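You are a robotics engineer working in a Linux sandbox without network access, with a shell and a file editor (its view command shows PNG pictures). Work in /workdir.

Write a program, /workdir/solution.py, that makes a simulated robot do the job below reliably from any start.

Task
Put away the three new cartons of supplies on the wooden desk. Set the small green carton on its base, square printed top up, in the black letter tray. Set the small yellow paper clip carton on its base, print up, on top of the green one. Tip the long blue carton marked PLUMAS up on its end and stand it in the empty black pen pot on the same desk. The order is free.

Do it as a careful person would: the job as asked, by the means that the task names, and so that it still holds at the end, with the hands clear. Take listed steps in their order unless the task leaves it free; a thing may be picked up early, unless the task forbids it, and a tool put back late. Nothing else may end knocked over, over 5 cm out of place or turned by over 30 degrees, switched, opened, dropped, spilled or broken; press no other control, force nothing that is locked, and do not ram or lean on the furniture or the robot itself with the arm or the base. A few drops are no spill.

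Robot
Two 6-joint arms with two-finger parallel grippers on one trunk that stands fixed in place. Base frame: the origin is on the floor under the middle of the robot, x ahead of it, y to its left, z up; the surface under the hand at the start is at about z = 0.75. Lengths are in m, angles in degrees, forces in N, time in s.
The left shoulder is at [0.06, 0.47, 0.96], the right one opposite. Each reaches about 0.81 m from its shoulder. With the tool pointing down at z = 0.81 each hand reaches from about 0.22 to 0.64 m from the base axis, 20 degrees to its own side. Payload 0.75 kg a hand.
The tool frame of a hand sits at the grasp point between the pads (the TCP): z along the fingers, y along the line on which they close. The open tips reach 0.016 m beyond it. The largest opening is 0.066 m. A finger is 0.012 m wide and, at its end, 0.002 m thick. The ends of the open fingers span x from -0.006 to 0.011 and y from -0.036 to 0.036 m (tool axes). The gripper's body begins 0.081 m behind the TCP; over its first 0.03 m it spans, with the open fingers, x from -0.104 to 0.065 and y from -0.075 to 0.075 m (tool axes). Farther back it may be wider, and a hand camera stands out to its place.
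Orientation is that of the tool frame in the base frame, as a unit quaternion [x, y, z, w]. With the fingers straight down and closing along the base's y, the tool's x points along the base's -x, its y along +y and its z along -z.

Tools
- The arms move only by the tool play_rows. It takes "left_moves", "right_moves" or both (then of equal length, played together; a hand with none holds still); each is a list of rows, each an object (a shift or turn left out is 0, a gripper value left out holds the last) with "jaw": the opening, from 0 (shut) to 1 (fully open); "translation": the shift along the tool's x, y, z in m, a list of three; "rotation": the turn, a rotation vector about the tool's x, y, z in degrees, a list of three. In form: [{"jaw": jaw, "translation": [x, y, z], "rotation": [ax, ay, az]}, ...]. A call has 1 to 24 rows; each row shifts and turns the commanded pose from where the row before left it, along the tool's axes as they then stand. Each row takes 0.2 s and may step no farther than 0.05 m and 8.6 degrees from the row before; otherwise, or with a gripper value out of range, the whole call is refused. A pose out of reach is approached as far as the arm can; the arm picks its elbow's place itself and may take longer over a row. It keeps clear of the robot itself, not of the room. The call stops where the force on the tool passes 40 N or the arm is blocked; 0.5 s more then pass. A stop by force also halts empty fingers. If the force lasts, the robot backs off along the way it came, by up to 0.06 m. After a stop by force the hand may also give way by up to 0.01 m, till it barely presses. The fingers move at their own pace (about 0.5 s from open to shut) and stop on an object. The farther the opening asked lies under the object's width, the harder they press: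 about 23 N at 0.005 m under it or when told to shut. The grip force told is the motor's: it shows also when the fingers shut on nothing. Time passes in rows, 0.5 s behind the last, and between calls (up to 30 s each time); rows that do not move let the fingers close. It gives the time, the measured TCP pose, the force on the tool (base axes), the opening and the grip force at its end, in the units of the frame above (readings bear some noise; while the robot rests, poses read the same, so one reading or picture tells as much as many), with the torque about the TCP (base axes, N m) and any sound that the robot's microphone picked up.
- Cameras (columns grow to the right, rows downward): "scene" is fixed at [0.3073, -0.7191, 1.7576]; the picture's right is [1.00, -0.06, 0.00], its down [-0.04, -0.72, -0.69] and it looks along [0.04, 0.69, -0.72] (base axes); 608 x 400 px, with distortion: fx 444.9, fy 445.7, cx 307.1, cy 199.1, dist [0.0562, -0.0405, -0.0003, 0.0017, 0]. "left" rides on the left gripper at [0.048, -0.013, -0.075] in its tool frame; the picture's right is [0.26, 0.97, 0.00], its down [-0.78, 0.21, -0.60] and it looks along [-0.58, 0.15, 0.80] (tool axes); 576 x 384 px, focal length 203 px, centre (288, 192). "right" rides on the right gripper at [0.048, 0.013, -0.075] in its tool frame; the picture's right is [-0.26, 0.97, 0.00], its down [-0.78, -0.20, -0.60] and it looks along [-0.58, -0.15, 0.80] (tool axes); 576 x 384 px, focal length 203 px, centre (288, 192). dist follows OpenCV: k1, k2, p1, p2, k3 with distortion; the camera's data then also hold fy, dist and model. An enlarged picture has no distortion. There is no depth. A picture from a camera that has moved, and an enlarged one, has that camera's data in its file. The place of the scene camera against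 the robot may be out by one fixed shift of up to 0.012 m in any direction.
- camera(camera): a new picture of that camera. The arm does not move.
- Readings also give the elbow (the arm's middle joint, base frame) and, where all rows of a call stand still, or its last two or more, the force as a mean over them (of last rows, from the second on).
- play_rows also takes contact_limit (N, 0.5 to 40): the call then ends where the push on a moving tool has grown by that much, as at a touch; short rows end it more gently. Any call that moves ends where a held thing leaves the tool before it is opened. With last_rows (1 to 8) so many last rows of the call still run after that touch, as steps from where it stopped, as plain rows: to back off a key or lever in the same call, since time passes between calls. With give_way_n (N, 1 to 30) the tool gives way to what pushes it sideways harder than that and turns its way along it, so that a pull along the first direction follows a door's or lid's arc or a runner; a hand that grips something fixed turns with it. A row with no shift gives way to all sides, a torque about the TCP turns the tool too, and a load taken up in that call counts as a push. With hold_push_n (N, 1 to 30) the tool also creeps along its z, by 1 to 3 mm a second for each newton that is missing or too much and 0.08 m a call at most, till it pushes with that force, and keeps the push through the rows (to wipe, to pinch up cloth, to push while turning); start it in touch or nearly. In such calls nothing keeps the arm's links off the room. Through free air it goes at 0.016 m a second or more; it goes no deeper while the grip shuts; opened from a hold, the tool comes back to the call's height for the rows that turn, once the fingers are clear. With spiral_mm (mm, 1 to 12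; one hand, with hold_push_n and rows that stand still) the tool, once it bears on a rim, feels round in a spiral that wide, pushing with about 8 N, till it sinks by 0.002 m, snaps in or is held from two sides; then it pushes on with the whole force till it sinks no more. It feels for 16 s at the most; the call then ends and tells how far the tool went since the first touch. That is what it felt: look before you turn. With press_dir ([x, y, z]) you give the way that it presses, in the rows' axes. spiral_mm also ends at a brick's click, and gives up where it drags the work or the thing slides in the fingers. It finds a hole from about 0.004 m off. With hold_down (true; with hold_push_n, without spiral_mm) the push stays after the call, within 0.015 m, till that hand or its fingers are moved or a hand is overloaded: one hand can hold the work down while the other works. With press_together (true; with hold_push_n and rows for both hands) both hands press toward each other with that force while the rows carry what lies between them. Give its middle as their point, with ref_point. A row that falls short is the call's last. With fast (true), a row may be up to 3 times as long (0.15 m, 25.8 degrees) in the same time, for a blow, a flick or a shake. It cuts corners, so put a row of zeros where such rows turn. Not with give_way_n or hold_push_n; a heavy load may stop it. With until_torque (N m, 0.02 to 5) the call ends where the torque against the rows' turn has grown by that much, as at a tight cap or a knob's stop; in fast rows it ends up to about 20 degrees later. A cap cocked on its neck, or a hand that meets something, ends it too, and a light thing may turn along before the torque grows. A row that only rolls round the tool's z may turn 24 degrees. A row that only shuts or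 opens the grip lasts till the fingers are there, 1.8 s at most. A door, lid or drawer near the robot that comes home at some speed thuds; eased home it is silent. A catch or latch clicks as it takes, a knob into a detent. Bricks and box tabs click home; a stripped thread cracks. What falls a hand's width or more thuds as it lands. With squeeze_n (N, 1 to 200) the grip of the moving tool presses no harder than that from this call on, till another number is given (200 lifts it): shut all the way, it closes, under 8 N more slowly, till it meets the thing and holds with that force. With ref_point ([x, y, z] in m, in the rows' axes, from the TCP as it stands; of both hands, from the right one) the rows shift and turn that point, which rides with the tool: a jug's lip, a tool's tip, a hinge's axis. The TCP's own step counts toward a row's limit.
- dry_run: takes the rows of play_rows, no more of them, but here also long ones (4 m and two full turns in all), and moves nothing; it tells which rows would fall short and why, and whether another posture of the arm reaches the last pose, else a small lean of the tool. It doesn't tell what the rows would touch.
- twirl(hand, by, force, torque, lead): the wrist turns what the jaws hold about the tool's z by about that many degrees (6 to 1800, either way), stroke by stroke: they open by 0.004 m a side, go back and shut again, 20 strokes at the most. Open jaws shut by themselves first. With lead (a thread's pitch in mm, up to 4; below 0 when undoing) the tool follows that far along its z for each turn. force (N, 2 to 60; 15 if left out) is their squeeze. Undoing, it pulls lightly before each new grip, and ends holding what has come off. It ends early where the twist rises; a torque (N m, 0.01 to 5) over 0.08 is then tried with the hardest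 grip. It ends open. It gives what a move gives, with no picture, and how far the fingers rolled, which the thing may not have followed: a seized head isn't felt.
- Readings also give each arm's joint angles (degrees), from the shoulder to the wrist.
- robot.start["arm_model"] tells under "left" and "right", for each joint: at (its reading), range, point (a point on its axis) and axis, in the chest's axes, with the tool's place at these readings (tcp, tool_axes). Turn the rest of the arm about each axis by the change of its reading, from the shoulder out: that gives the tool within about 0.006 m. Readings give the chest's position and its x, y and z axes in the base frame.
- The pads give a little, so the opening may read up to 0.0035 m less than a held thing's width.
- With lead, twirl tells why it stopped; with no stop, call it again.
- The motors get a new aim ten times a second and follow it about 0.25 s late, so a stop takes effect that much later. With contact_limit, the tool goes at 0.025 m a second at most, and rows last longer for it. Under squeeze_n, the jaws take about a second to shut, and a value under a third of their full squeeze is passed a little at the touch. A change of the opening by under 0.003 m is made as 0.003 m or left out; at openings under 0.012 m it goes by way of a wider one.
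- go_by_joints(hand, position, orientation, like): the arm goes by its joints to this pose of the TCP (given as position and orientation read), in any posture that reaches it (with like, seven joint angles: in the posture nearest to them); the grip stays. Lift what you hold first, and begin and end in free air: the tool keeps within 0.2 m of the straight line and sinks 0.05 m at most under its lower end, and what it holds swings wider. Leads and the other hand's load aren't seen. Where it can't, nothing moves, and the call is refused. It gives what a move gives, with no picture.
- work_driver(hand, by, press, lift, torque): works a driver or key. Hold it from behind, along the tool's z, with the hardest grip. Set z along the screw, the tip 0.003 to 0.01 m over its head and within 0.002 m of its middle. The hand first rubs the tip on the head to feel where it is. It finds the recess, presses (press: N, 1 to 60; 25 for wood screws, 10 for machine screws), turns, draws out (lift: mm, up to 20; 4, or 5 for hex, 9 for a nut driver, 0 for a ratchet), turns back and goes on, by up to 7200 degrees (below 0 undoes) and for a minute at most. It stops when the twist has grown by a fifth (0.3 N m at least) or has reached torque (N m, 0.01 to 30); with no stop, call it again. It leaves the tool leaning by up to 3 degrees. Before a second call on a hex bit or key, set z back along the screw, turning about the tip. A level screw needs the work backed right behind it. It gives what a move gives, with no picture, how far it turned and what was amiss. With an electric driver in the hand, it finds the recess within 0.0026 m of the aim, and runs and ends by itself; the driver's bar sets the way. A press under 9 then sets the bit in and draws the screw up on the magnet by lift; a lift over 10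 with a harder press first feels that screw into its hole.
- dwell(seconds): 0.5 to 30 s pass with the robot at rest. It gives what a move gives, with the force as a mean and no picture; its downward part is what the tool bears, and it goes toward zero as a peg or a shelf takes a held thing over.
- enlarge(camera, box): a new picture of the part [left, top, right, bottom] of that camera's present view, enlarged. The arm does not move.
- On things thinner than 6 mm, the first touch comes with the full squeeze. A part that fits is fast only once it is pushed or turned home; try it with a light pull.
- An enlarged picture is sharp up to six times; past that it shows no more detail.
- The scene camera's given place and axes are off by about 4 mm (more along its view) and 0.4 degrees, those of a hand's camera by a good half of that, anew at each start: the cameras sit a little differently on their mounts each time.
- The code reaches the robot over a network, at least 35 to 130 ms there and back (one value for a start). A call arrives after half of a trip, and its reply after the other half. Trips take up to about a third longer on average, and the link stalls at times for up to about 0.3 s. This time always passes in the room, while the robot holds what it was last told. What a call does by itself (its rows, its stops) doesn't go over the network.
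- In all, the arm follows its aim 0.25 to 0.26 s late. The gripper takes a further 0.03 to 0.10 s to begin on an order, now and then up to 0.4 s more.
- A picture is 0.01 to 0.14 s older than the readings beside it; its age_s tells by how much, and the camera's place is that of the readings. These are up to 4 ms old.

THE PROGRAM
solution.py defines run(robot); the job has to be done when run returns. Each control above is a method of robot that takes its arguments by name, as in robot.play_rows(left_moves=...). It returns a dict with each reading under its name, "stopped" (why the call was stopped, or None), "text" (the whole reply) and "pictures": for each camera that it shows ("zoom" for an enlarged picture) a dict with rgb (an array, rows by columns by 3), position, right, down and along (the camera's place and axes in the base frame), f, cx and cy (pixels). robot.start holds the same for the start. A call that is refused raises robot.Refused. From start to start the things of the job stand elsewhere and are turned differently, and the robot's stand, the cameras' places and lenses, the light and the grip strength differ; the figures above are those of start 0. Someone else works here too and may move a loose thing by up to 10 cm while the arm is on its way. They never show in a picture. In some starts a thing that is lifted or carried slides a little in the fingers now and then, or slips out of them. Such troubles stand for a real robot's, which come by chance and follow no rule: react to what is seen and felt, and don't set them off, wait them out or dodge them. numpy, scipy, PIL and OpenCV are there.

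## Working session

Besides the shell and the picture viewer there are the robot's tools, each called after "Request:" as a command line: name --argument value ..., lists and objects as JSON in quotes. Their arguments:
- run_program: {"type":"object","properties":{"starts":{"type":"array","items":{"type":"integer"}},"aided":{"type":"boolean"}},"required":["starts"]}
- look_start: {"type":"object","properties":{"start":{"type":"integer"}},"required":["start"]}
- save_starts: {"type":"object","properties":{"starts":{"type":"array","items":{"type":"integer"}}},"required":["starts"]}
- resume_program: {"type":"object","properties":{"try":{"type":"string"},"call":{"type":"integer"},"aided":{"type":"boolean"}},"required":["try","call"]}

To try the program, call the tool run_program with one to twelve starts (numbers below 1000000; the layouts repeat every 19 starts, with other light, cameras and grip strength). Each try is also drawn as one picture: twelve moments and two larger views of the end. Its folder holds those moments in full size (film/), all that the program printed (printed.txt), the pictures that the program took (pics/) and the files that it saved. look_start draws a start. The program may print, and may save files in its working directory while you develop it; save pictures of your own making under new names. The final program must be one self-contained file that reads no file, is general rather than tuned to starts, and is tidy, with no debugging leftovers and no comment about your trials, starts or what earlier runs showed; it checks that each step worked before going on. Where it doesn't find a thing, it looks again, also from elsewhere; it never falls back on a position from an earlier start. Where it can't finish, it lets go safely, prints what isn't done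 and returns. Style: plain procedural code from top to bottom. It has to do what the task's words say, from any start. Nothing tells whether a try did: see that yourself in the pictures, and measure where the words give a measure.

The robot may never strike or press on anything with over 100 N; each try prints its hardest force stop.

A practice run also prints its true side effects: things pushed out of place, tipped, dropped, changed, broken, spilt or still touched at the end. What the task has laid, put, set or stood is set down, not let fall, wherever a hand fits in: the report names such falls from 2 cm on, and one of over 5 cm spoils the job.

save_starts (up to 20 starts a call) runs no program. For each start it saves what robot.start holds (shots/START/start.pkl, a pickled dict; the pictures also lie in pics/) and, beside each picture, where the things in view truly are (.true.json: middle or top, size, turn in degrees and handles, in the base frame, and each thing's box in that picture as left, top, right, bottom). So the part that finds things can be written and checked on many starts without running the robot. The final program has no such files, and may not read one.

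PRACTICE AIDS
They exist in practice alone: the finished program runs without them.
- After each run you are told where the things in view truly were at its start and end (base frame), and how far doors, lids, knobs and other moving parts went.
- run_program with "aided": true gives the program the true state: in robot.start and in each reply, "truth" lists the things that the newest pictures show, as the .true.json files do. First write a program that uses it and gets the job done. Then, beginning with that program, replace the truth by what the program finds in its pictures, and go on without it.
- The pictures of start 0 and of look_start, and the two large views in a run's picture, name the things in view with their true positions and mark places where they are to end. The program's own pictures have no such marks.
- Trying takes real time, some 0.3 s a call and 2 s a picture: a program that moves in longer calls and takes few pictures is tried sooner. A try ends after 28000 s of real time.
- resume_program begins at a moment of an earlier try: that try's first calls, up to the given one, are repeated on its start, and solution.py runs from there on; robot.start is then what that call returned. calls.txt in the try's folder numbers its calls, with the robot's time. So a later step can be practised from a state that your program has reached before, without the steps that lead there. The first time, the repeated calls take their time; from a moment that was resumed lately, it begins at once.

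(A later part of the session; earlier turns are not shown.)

View /tmp/final_yellow.png

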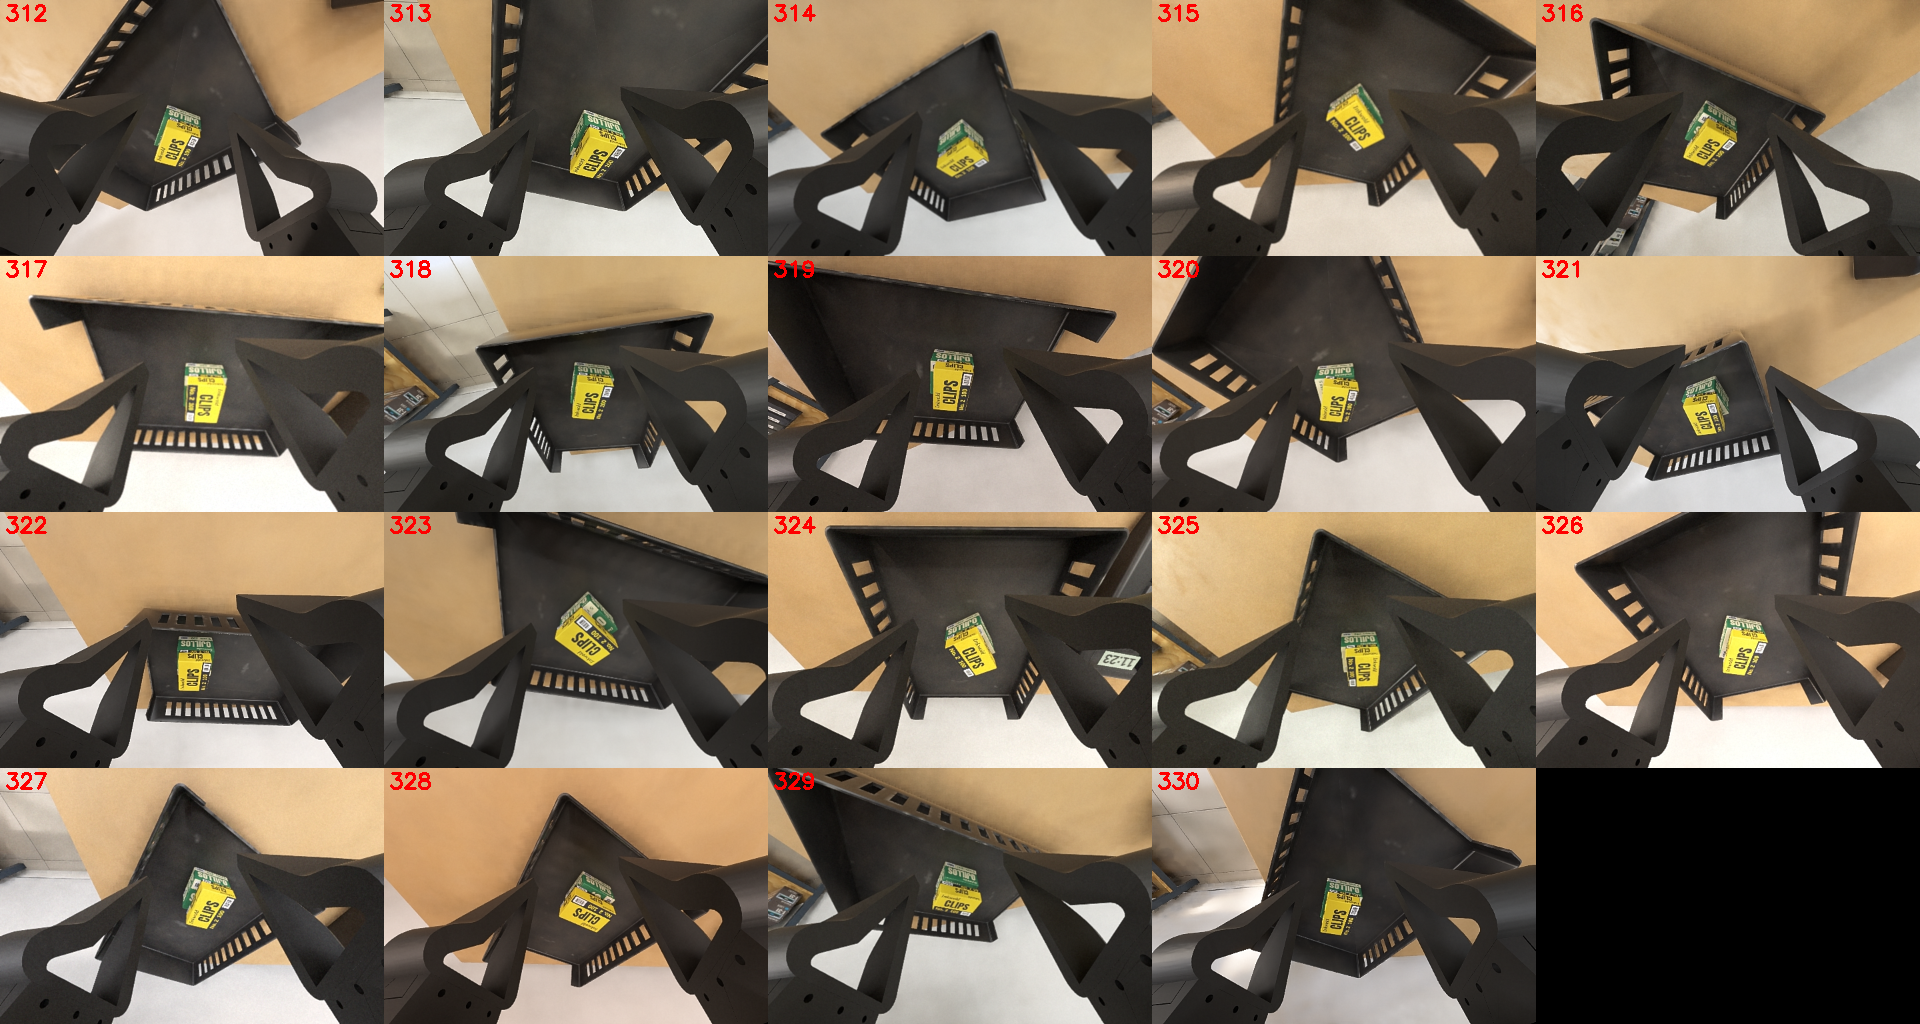

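```bash
cd /workdir; sed -n 60,140p runs/025_start312/calls.txt | tr '\n' ';'; echo; ls runs/025_start312/film; cat runs/025_start312/pics/116_left.json | head -40; grep -n "^def " solution.py | tail -30
```

```text
60 97.3 s play_rows;61 98.1 s play_rows;62 99.3 s play_rows;63 101.5 s play_rows;64 101.7 s camera;65 101.8 s camera;66 102.0 s camera;67 106.4 s play_rows;68 109.7 s play_rows;69 113.9 s play_rows;70 118.7 s play_rows;71 118.8 s camera;72 119.2 s enlarge;73 121.6 s play_rows;74 121.7 s camera;75 123.6 s play_rows;76 123.7 s camera;77 125.2 s play_rows;78 125.3 s camera;79 126.6 s play_rows;80 126.7 s camera;81 128.8 s play_rows;82 128.9 s camera;83 131.5 s play_rows;84 131.6 s camera;85 135.5 s play_rows;86 135.7 s camera;87 138.2 s play_rows;88 138.3 s camera;89 140.3 s play_rows;90 140.4 s camera;91 142.1 s play_rows;92 143.1 s play_rows;93 144.1 s play_rows;94 145.3 s play_rows;95 146.1 s play_rows;96 147.3 s play_rows;97 149.6 s play_rows;98 149.7 s camera;99 154.1 s play_rows;100 157.3 s play_rows;101 160.6 s play_rows;102 163.0 s play_rows;103 163.1 s enlarge;104 163.4 s camera;105 170.4 s play_rows;106 170.5 s camera;107 172.7 s play_rows;108 172.8 s camera;109 174.3 s play_rows;110 174.4 s camera;111 175.7 s play_rows;112 175.8 s camera;113 177.9 s play_rows;114 178.0 s camera;115 180.6 s play_rows;116 180.7 s camera;117 184.7 s play_rows;118 184.8 s enlarge;119 188.8 s play_rows;120 192.3 s play_rows;121 192.4 s camera;122 194.5 s play_rows;123 196.1 s play_rows;124 196.2 s camera;125 197.4 s play_rows;126 197.5 s camera;127 199.7 s play_rows;128 199.8 s camera;129 201.8 s play_rows;130 203.4 s play_rows;131 204.4 s play_rows;132 205.4 s play_rows;133 206.7 s play_rows;134 207.4 s play_rows;135 208.7 s play_rows;136 210.9 s play_rows;137 211.0 s camera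;138 215.4 s play_rows;139 219.6 s play_rows;140 223.6 s play_rows;
00_0s.png
01_14s.png
02_28s.png
03_43s.png
04_59s.png
05_79s.png
06_102s.png
07_119s.png
08_143s.png
09_173s.png
10_205s.png
11_235s.png
{"position": [0.569, 0.3383, 0.9369], "right": [0.1484, 0.9778, -0.1485], "down": [0.3806, 0.0821, 0.921], "along": [0.9127, -0.1932, -0.3599], "f": 202.6, "cx": 288.0, "cy": 192.0, "age_s": 0.032}1440:def look_around(robot, names):
1459:def survey(robot):
1476:def bearings_toward(hand, name, side=0, tilt=0):
1483:def look_at(robot, hand, points, distance, bearings, costs):
1501:def sight_carton(robot, hand, name, calibrate=False):
1524:def look_at_carton(robot, hand, name, side=0, tilt=0):
1529:def sight_pot(robot, hand, reach, bearings, costs):
1546:def study(robot, hand, name):
1556:def check_holder(robot, hand, holder):
1571:def sight_load(robot, hand):
1592:def sight_tray(robot, hand):
1600:def sight_destination(robot, hand, name):
1614:def lift_clear(robot, hand):
1626:def release(robot, hand):
1638:def let_go(robot, hand):
1644:def close_in(robot, hand, name, grasp):
1665:def pick_up(robot, name):
1694:def carry_over(robot, hand, name, choices):
1705:def carry_to_destination(robot, hand, name):
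1716:def line_up(robot, hand, pose):
1728:def set_down(robot, hand, name, goal):
1747:def set_aside(robot, hand):
1753:def set_aside_by_feel(robot, hand):
1764:def free_hands(robot):
1778:def is_put_away(name):
1791:def move_carton(robot, name):
1810:def put_away(robot, name):
1820:def inspect(robot, name):
1826:def begin(robot):
1854:def run(robot):
```

View /workdir/runs/025_start317/film.png

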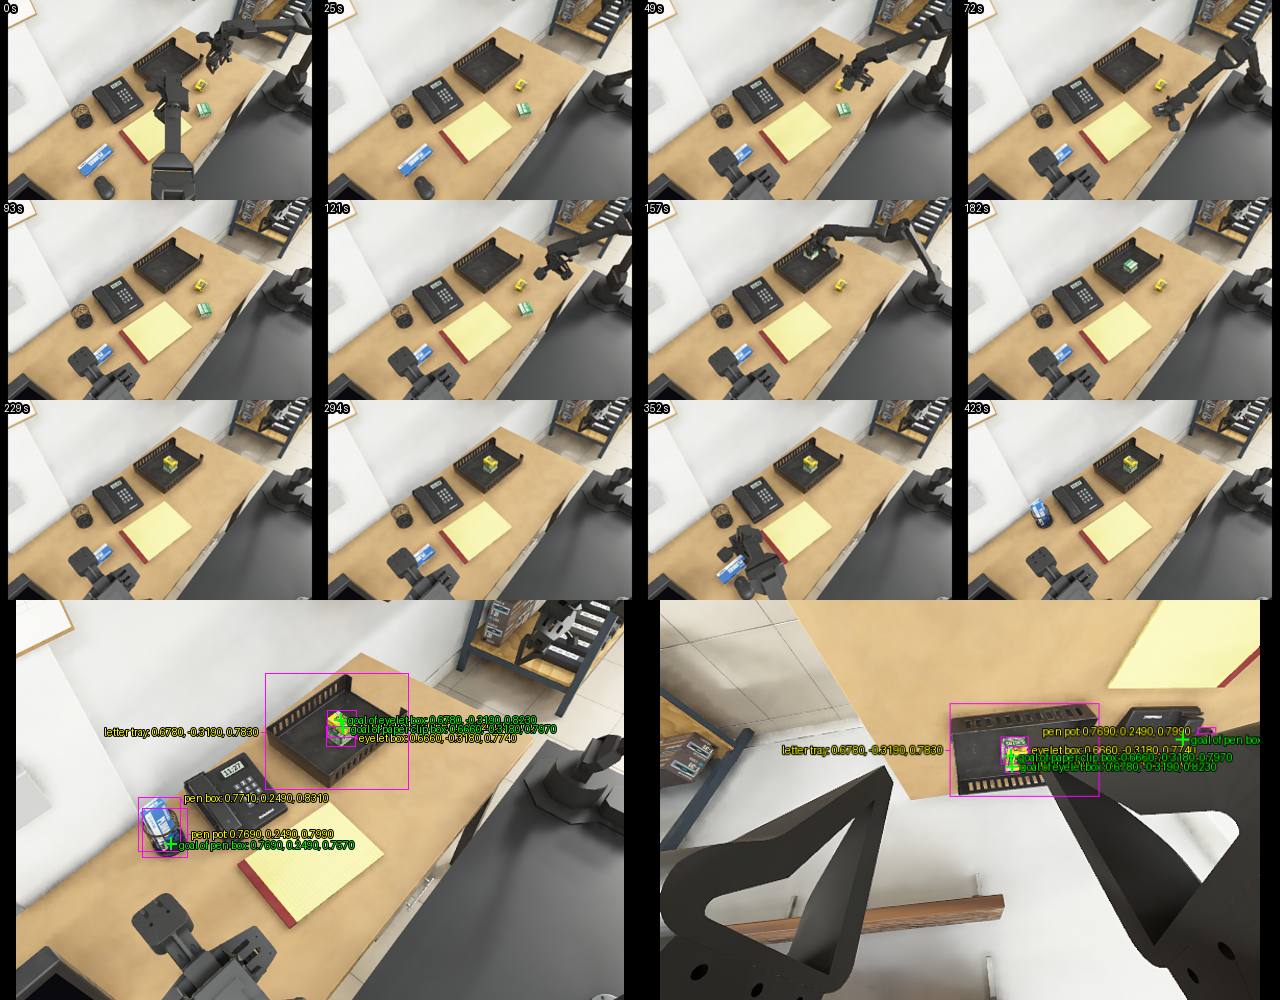

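```bash
cd /workdir; cat > /tmp/mont2.py <<'E'
import glob, cv2, numpy as np
ims=[]; ends=[]
for d in sorted(glob.glob('runs/025_*')+glob.glob('runs/026_*')):
    f=sorted(glob.glob(d+'/pics/*.png'))[-1]
    im=cv2.imread(f)[135:275,230:370]
    im=cv2.resize(im[::-1,::-1].copy(),(350,350),interpolation=cv2.INTER_CUBIC)
    cv2.putText(im,d[-3:],(5,20),0,0.7,(0,0,255),2)
    ims.append(im)
    e=cv2.resize(cv2.imread(sorted(glob.glob(d+'/film/*.png'))[-1]),(400,263),interpolation=cv2.INTER_AREA)
    cv2.putText(e,d[-3:],(5,20),0,0.7,(0,0,255),2)
    ends.append(e)
for L,n in ((ims,'stack'),(ends,'ends')):
    while len(L)%5: L.append(np.zeros_like(L[0]))
    cv2.imwrite(f'/tmp/final_{n}.png',np.vstack([np.hstack(L[i:i+5]) for i in range(0,len(L),5)]))
E
python3 /tmp/mont2.py; for d in runs/025_* runs/026_*; do cmp $d/solution.py solution.py; [ -s $d/printed.txt ] && (echo $d; cat $d/printed.txt); done; grep -nE "open\(|truth|imwrite|np\.load|pickle" solution.py; sed -n 1775,1870p solution.py
```

```text
runs/025_start316
Trouble: the left arm was stopped: stopped in row 6 (left hand): the held thing left the tool; the commanded pose is now the measured one.
runs/025_start317
Trouble: the right arm was stopped: stopped in row 7 (right hand): the held thing left the tool; the commanded pose is now the measured one.
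Trouble: the right arm was stopped: stopped in row 8 (right hand): the held thing left the tool; the commanded pose is now the measured one.
Trouble: the left arm was stopped: stopped in row 8 (left hand): the held thing left the tool; the commanded pose is now the measured one.
Trouble: the left arm was stopped: stopped in row 10 (left hand): the held thing left the tool; the commanded pose is now the measured one.
runs/025_start320
Trouble: the right arm was stopped: stopped in row 7 (right hand): the held thing left the tool; the commanded pose is now the measured one.
runs/025_start322
Trouble: the right arm was stopped: stopped in row 10 (right hand): the held thing left the tool; the commanded pose is now the measured one.
Trouble: the left arm was stopped: stopped in row 8 (left hand): the held thing left the tool; the commanded pose is now the measured one.
runs/026_start325
Trouble: the right arm was stopped: stopped in row 10 (right hand): the held thing left the tool; the commanded pose is now the measured one.
runs/026_start326
Trouble: the right arm was stopped: stopped in row 10 (right hand): the held thing left the tool; the commanded pose is now the measured one.
Trouble: the right arm was stopped: stopped in row 9 (right hand): the held thing left the tool; the commanded pose is now the measured one.
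runs/026_start328
Trouble: the right arm was stopped: stopped in row 7 (right hand): the held thing left the tool; the commanded pose is now the measured one.
Trouble: the right arm was stopped: stopped in row 7 (right hand): the held thing left the tool; the commanded pose is now the measured one.
            attempt(travel_to_best, robot, hand, [[rest]])


def is_put_away(name):
    """Whether a carton has been set down and, as last seen, stands as the task asks."""
    if name not in known["placed_by"] or name not in known["poses"] or DESTINATION[name] not in known["poses"]:
        return False
    pose, place = known["poses"][name], known["poses"][DESTINATION[name]]
    aside, above = np.linalg.norm((pose - place)[:2, 3]), pose[2, 3] - FLOOR
    if name == "green":
        return pose[2, 2] > 0.99 and outside_tray(pose[:3, 3]) < -0.03 and abs(above - SIZE[name][2] / 2) < 0.012
    if name == "yellow":
        return pose[2, 2] > 0.99 and aside < 0.014 and abs(above - SIZE["green"][2] - SIZE[name][2] / 2) < 0.012
    return abs(pose[2, 0]) > 0.93 and aside < 0.03 and abs(above - SIZE[name][0] / 2) < 0.015


def move_carton(robot, name):
    """Take a carton to its place, or else to where it is easier to take."""
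    hand, direct = pick_up(robot, name)
    if not direct:
        known["shifted"].add(name)
        set_aside(robot, hand)
        return
    for _ in range(3):
        set_down(robot, hand, name, carry_to_destination(robot, hand, name))
        if hand not in known["held"]:
            known["placed_by"][name] = hand
            sight_carton(robot, hand, name)
            if name == "green":
                sight_tray(robot, hand)
            break
    if not is_put_away(name):
        raise Trouble(f"the {name} carton does not stand as it should")


def put_away(robot, name):
    """Have several goes at a carton."""
    for _ in range(5):
        look_around(robot, [name, DESTINATION[name]])
        if is_put_away(name) or (name == "yellow" and not is_put_away("green")):
            return
        attempt(move_carton, robot, name)
        free_hands(robot)


def inspect(robot, name):
    """Look once more at a carton that has been put away."""
    look_at_carton(robot, known["placed_by"][name], name)
    sight_carton(robot, known["placed_by"][name], name)


def begin(robot):
    """Start from what the robot tells of itself, knowing nothing of the room."""
    start, chest = robot.start, np.array(robot.start["chest axes"]).T
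    known.update(
        reading=start,  # the latest readings
        lens=start["pictures"],  # each camera's data
        stand=frame(chest, start["chest position"] - chest @ [0, 0, SHOULDER["left"][2]]),  # the robot's own frame
        scene_shift=np.zeros(3),  # how far the scene camera is from its given place
        mount={hand: np.linalg.inv(read_pose(hand, start)) @ eye_of(start["pictures"][hand]) for hand in SIDE},
        offsets={hand: np.zeros(6) for hand in SIDE},  # how far the joints stand from their readings
        sightings={hand: [] for hand in SIDE},  # the cartons seen, from which those offsets are found
        aim={hand: read_joints(hand, start) for hand in SIDE},  # the posture that the motors were last told
        aim_unsure=set(SIDE),  # the arms for which that is only a guess
        lag={hand: np.zeros((2, 6)) for hand in SIDE},  # how far each joint falls short, either way
        poses={},  # the things found that are not in a hand
        unchecked={"tray", "pot"},  # the holders that no calibrated arm has measured yet
        held={},  # for each hand its carton, and that carton's pose in the tool's frame
        placed_by={},  # for each carton that has been put away, the hand that did it
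        shifted=set(),  # the cartons that have been set aside for a better grasp
        tried={name: [] for name in SIZE},  # the grasps tried so far
        desk=np.ones(GRID_SHAPE[:2]),  # how far each cell lies inside the desk's outline
        bare=np.zeros(GRID_SHAPE[:2]),  # how far each cell lies inside bare wood
        room=np.ones(GRID_SHAPE),  # how far each cell is from the other things on the desk
        shelf=-np.ones(GRID_SHAPE[:2]),  # how far each cell lies under where the wall shelf may be
        bumps=[])  # where an arm has met something unseen
    known["views"] = [view_from(camera, picture) for camera, picture in start["pictures"].items()]


def run(robot):
    begin(robot)
    attempt(survey, robot)
    for _ in range(3):
        for name in SIZE:
            attempt(put_away, robot, name)
            free_hands(robot)
        # The last carton has just been seen in its place, and the yellow one vouches for the green one under it.
        for name in list(known["placed_by"])[:-1]:
            if name != "green" and is_put_away(name):
                attempt(inspect, robot, name)
                free_hands(robot)
        if all(is_put_away(name) for name in SIZE):
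            return
    for name in SIZE:
        if not is_put_away(name):
            print(f"Not done: the {name} carton is not put away.")
```

View /tmp/final_stack.png

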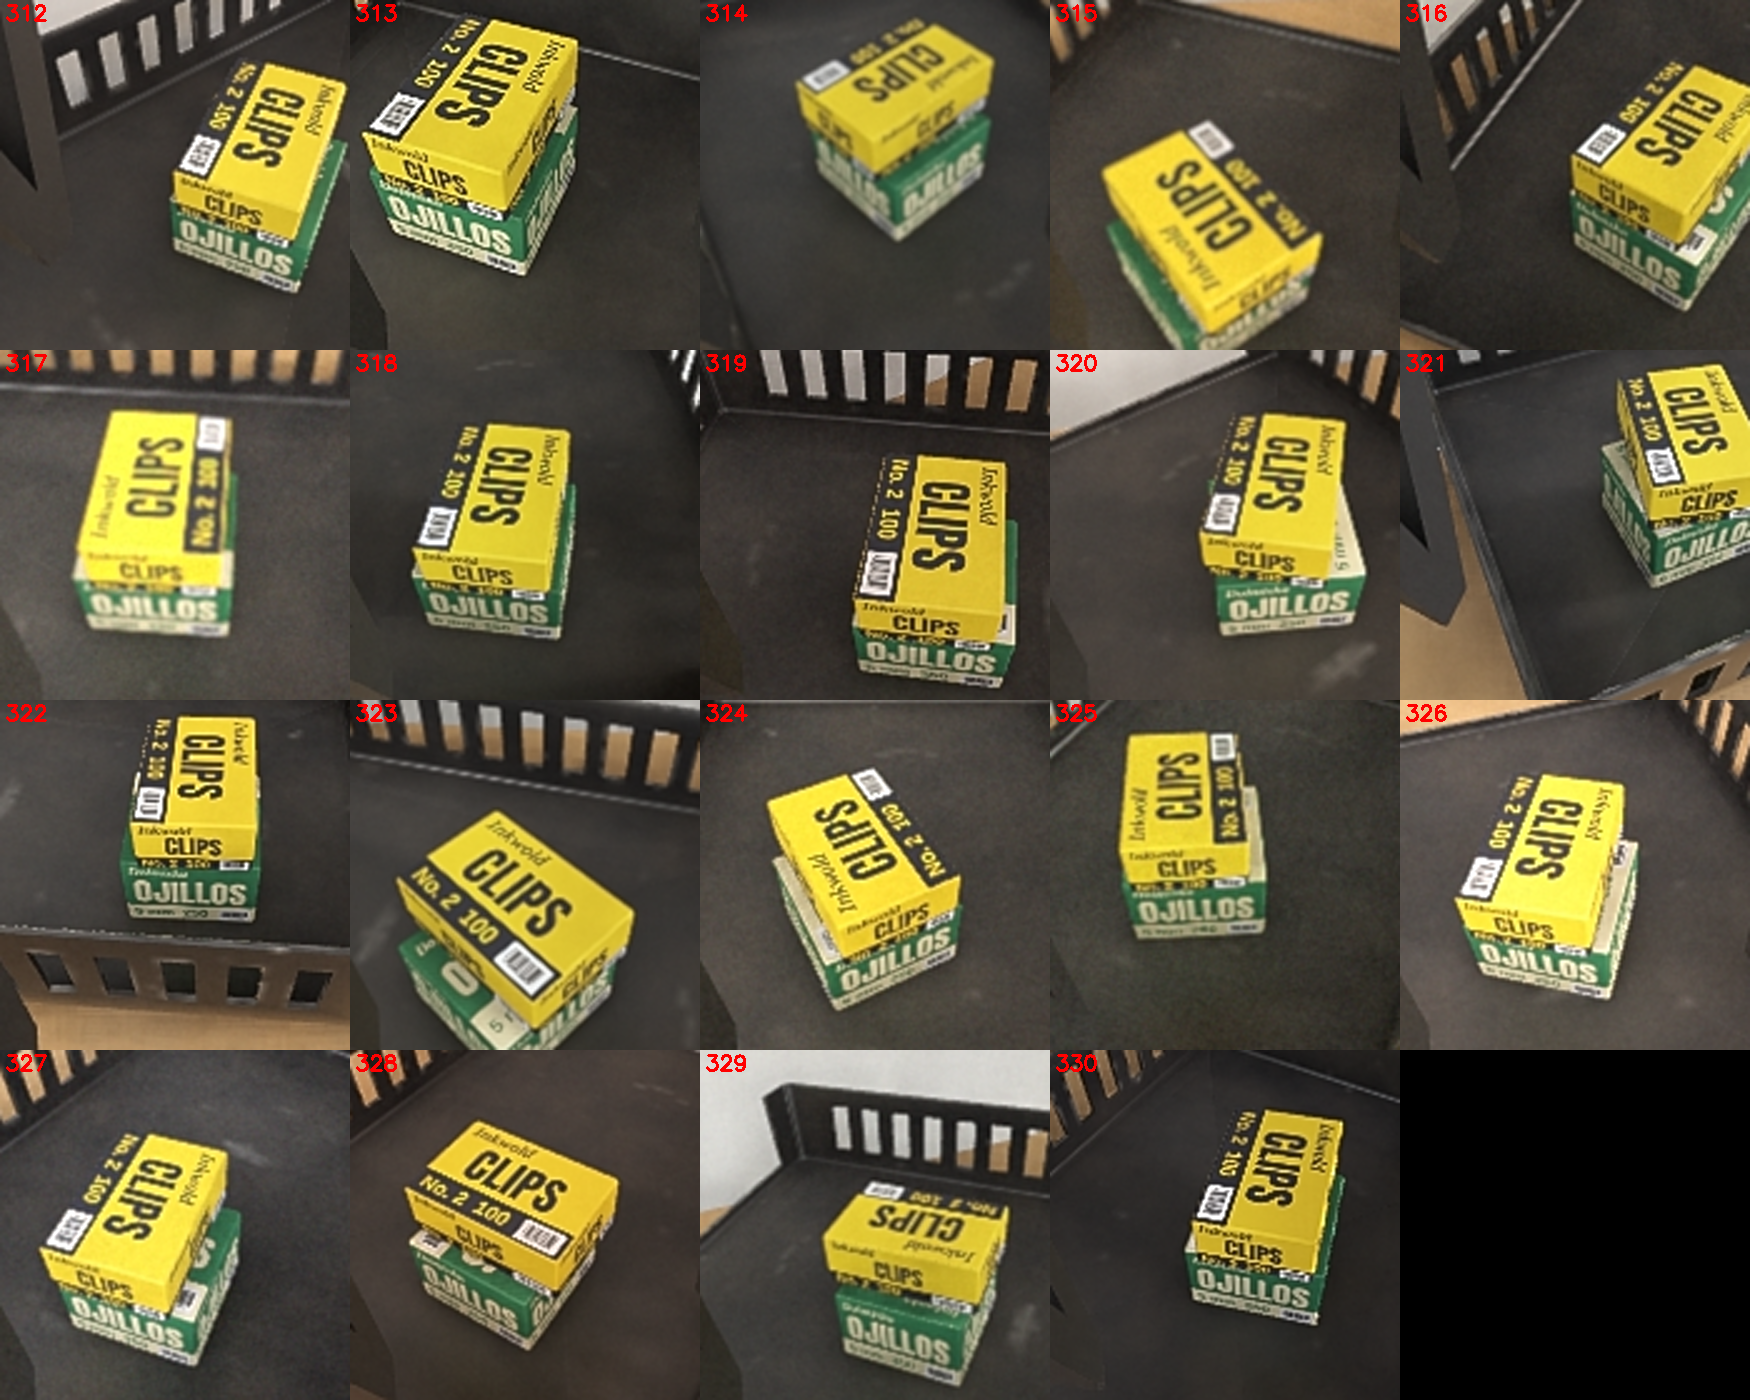

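View /tmp/final_ends.png

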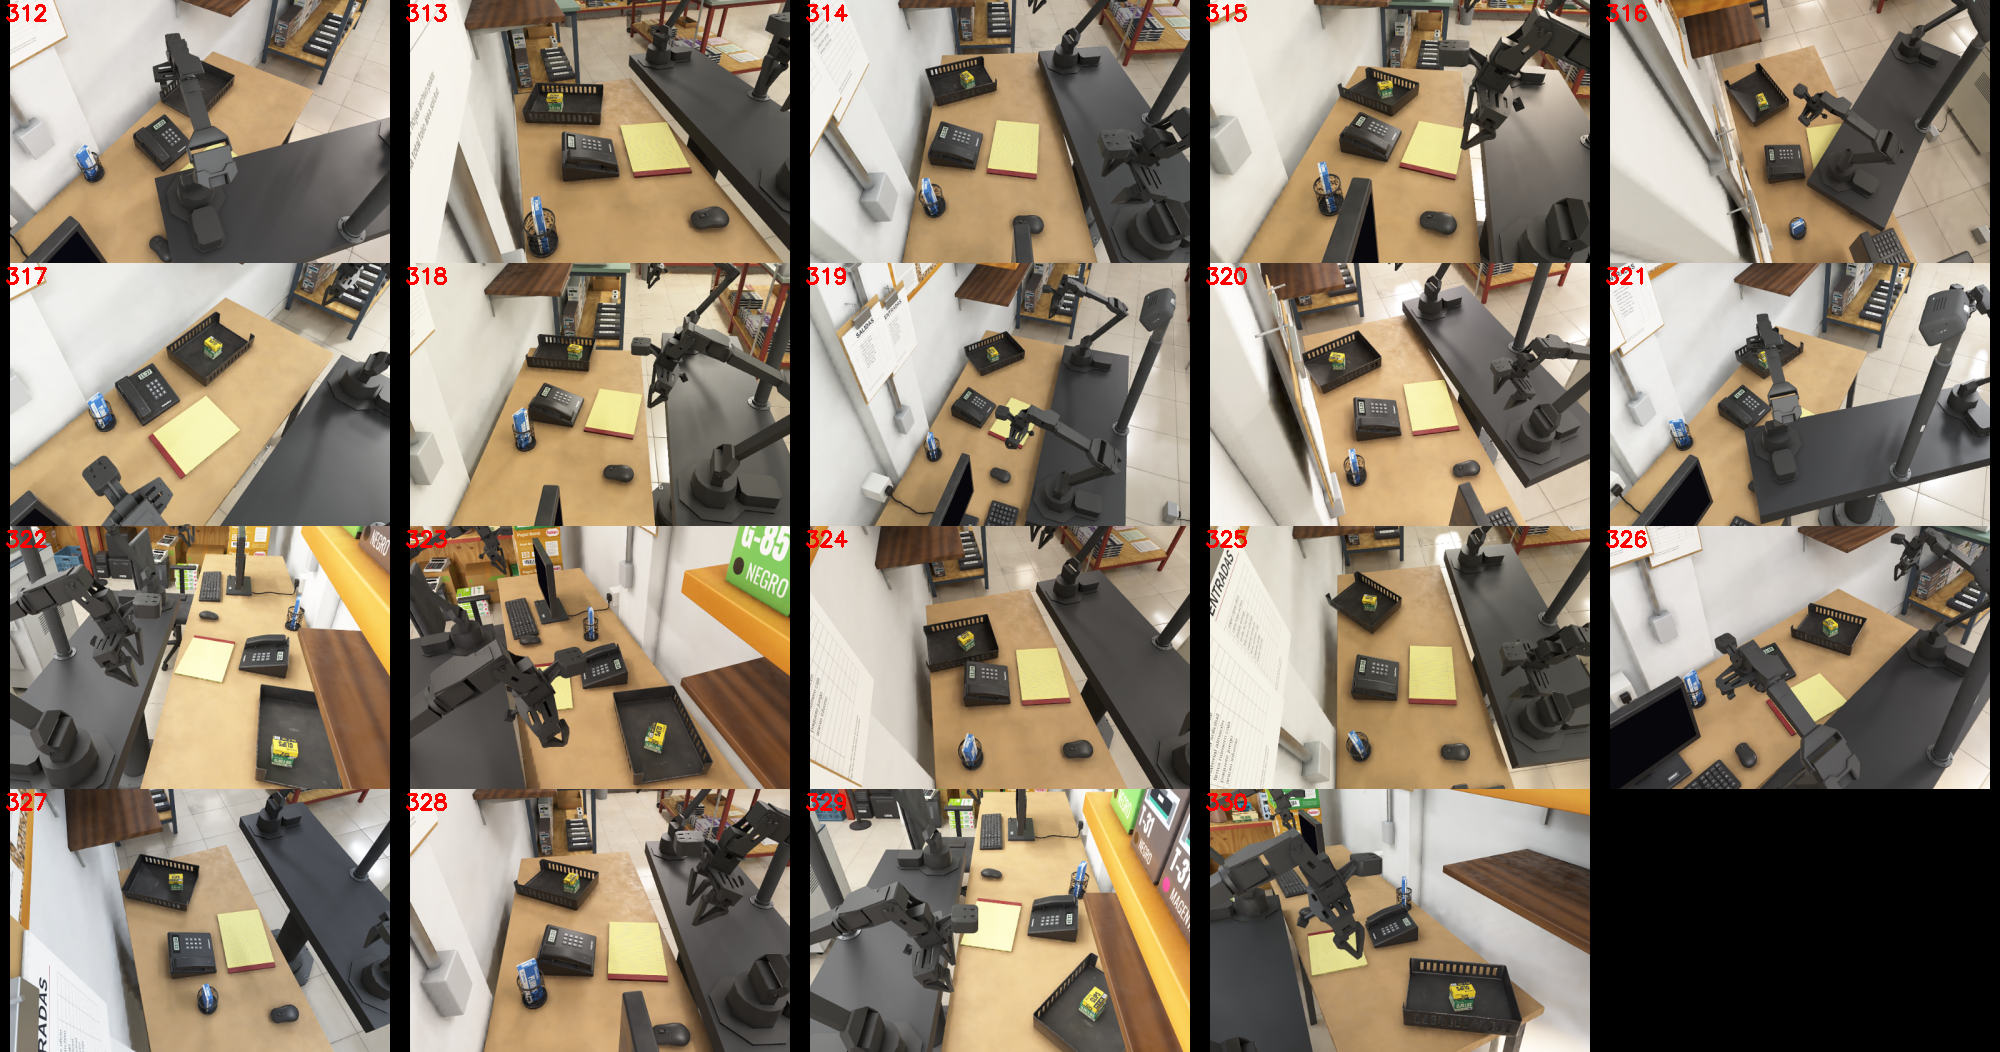

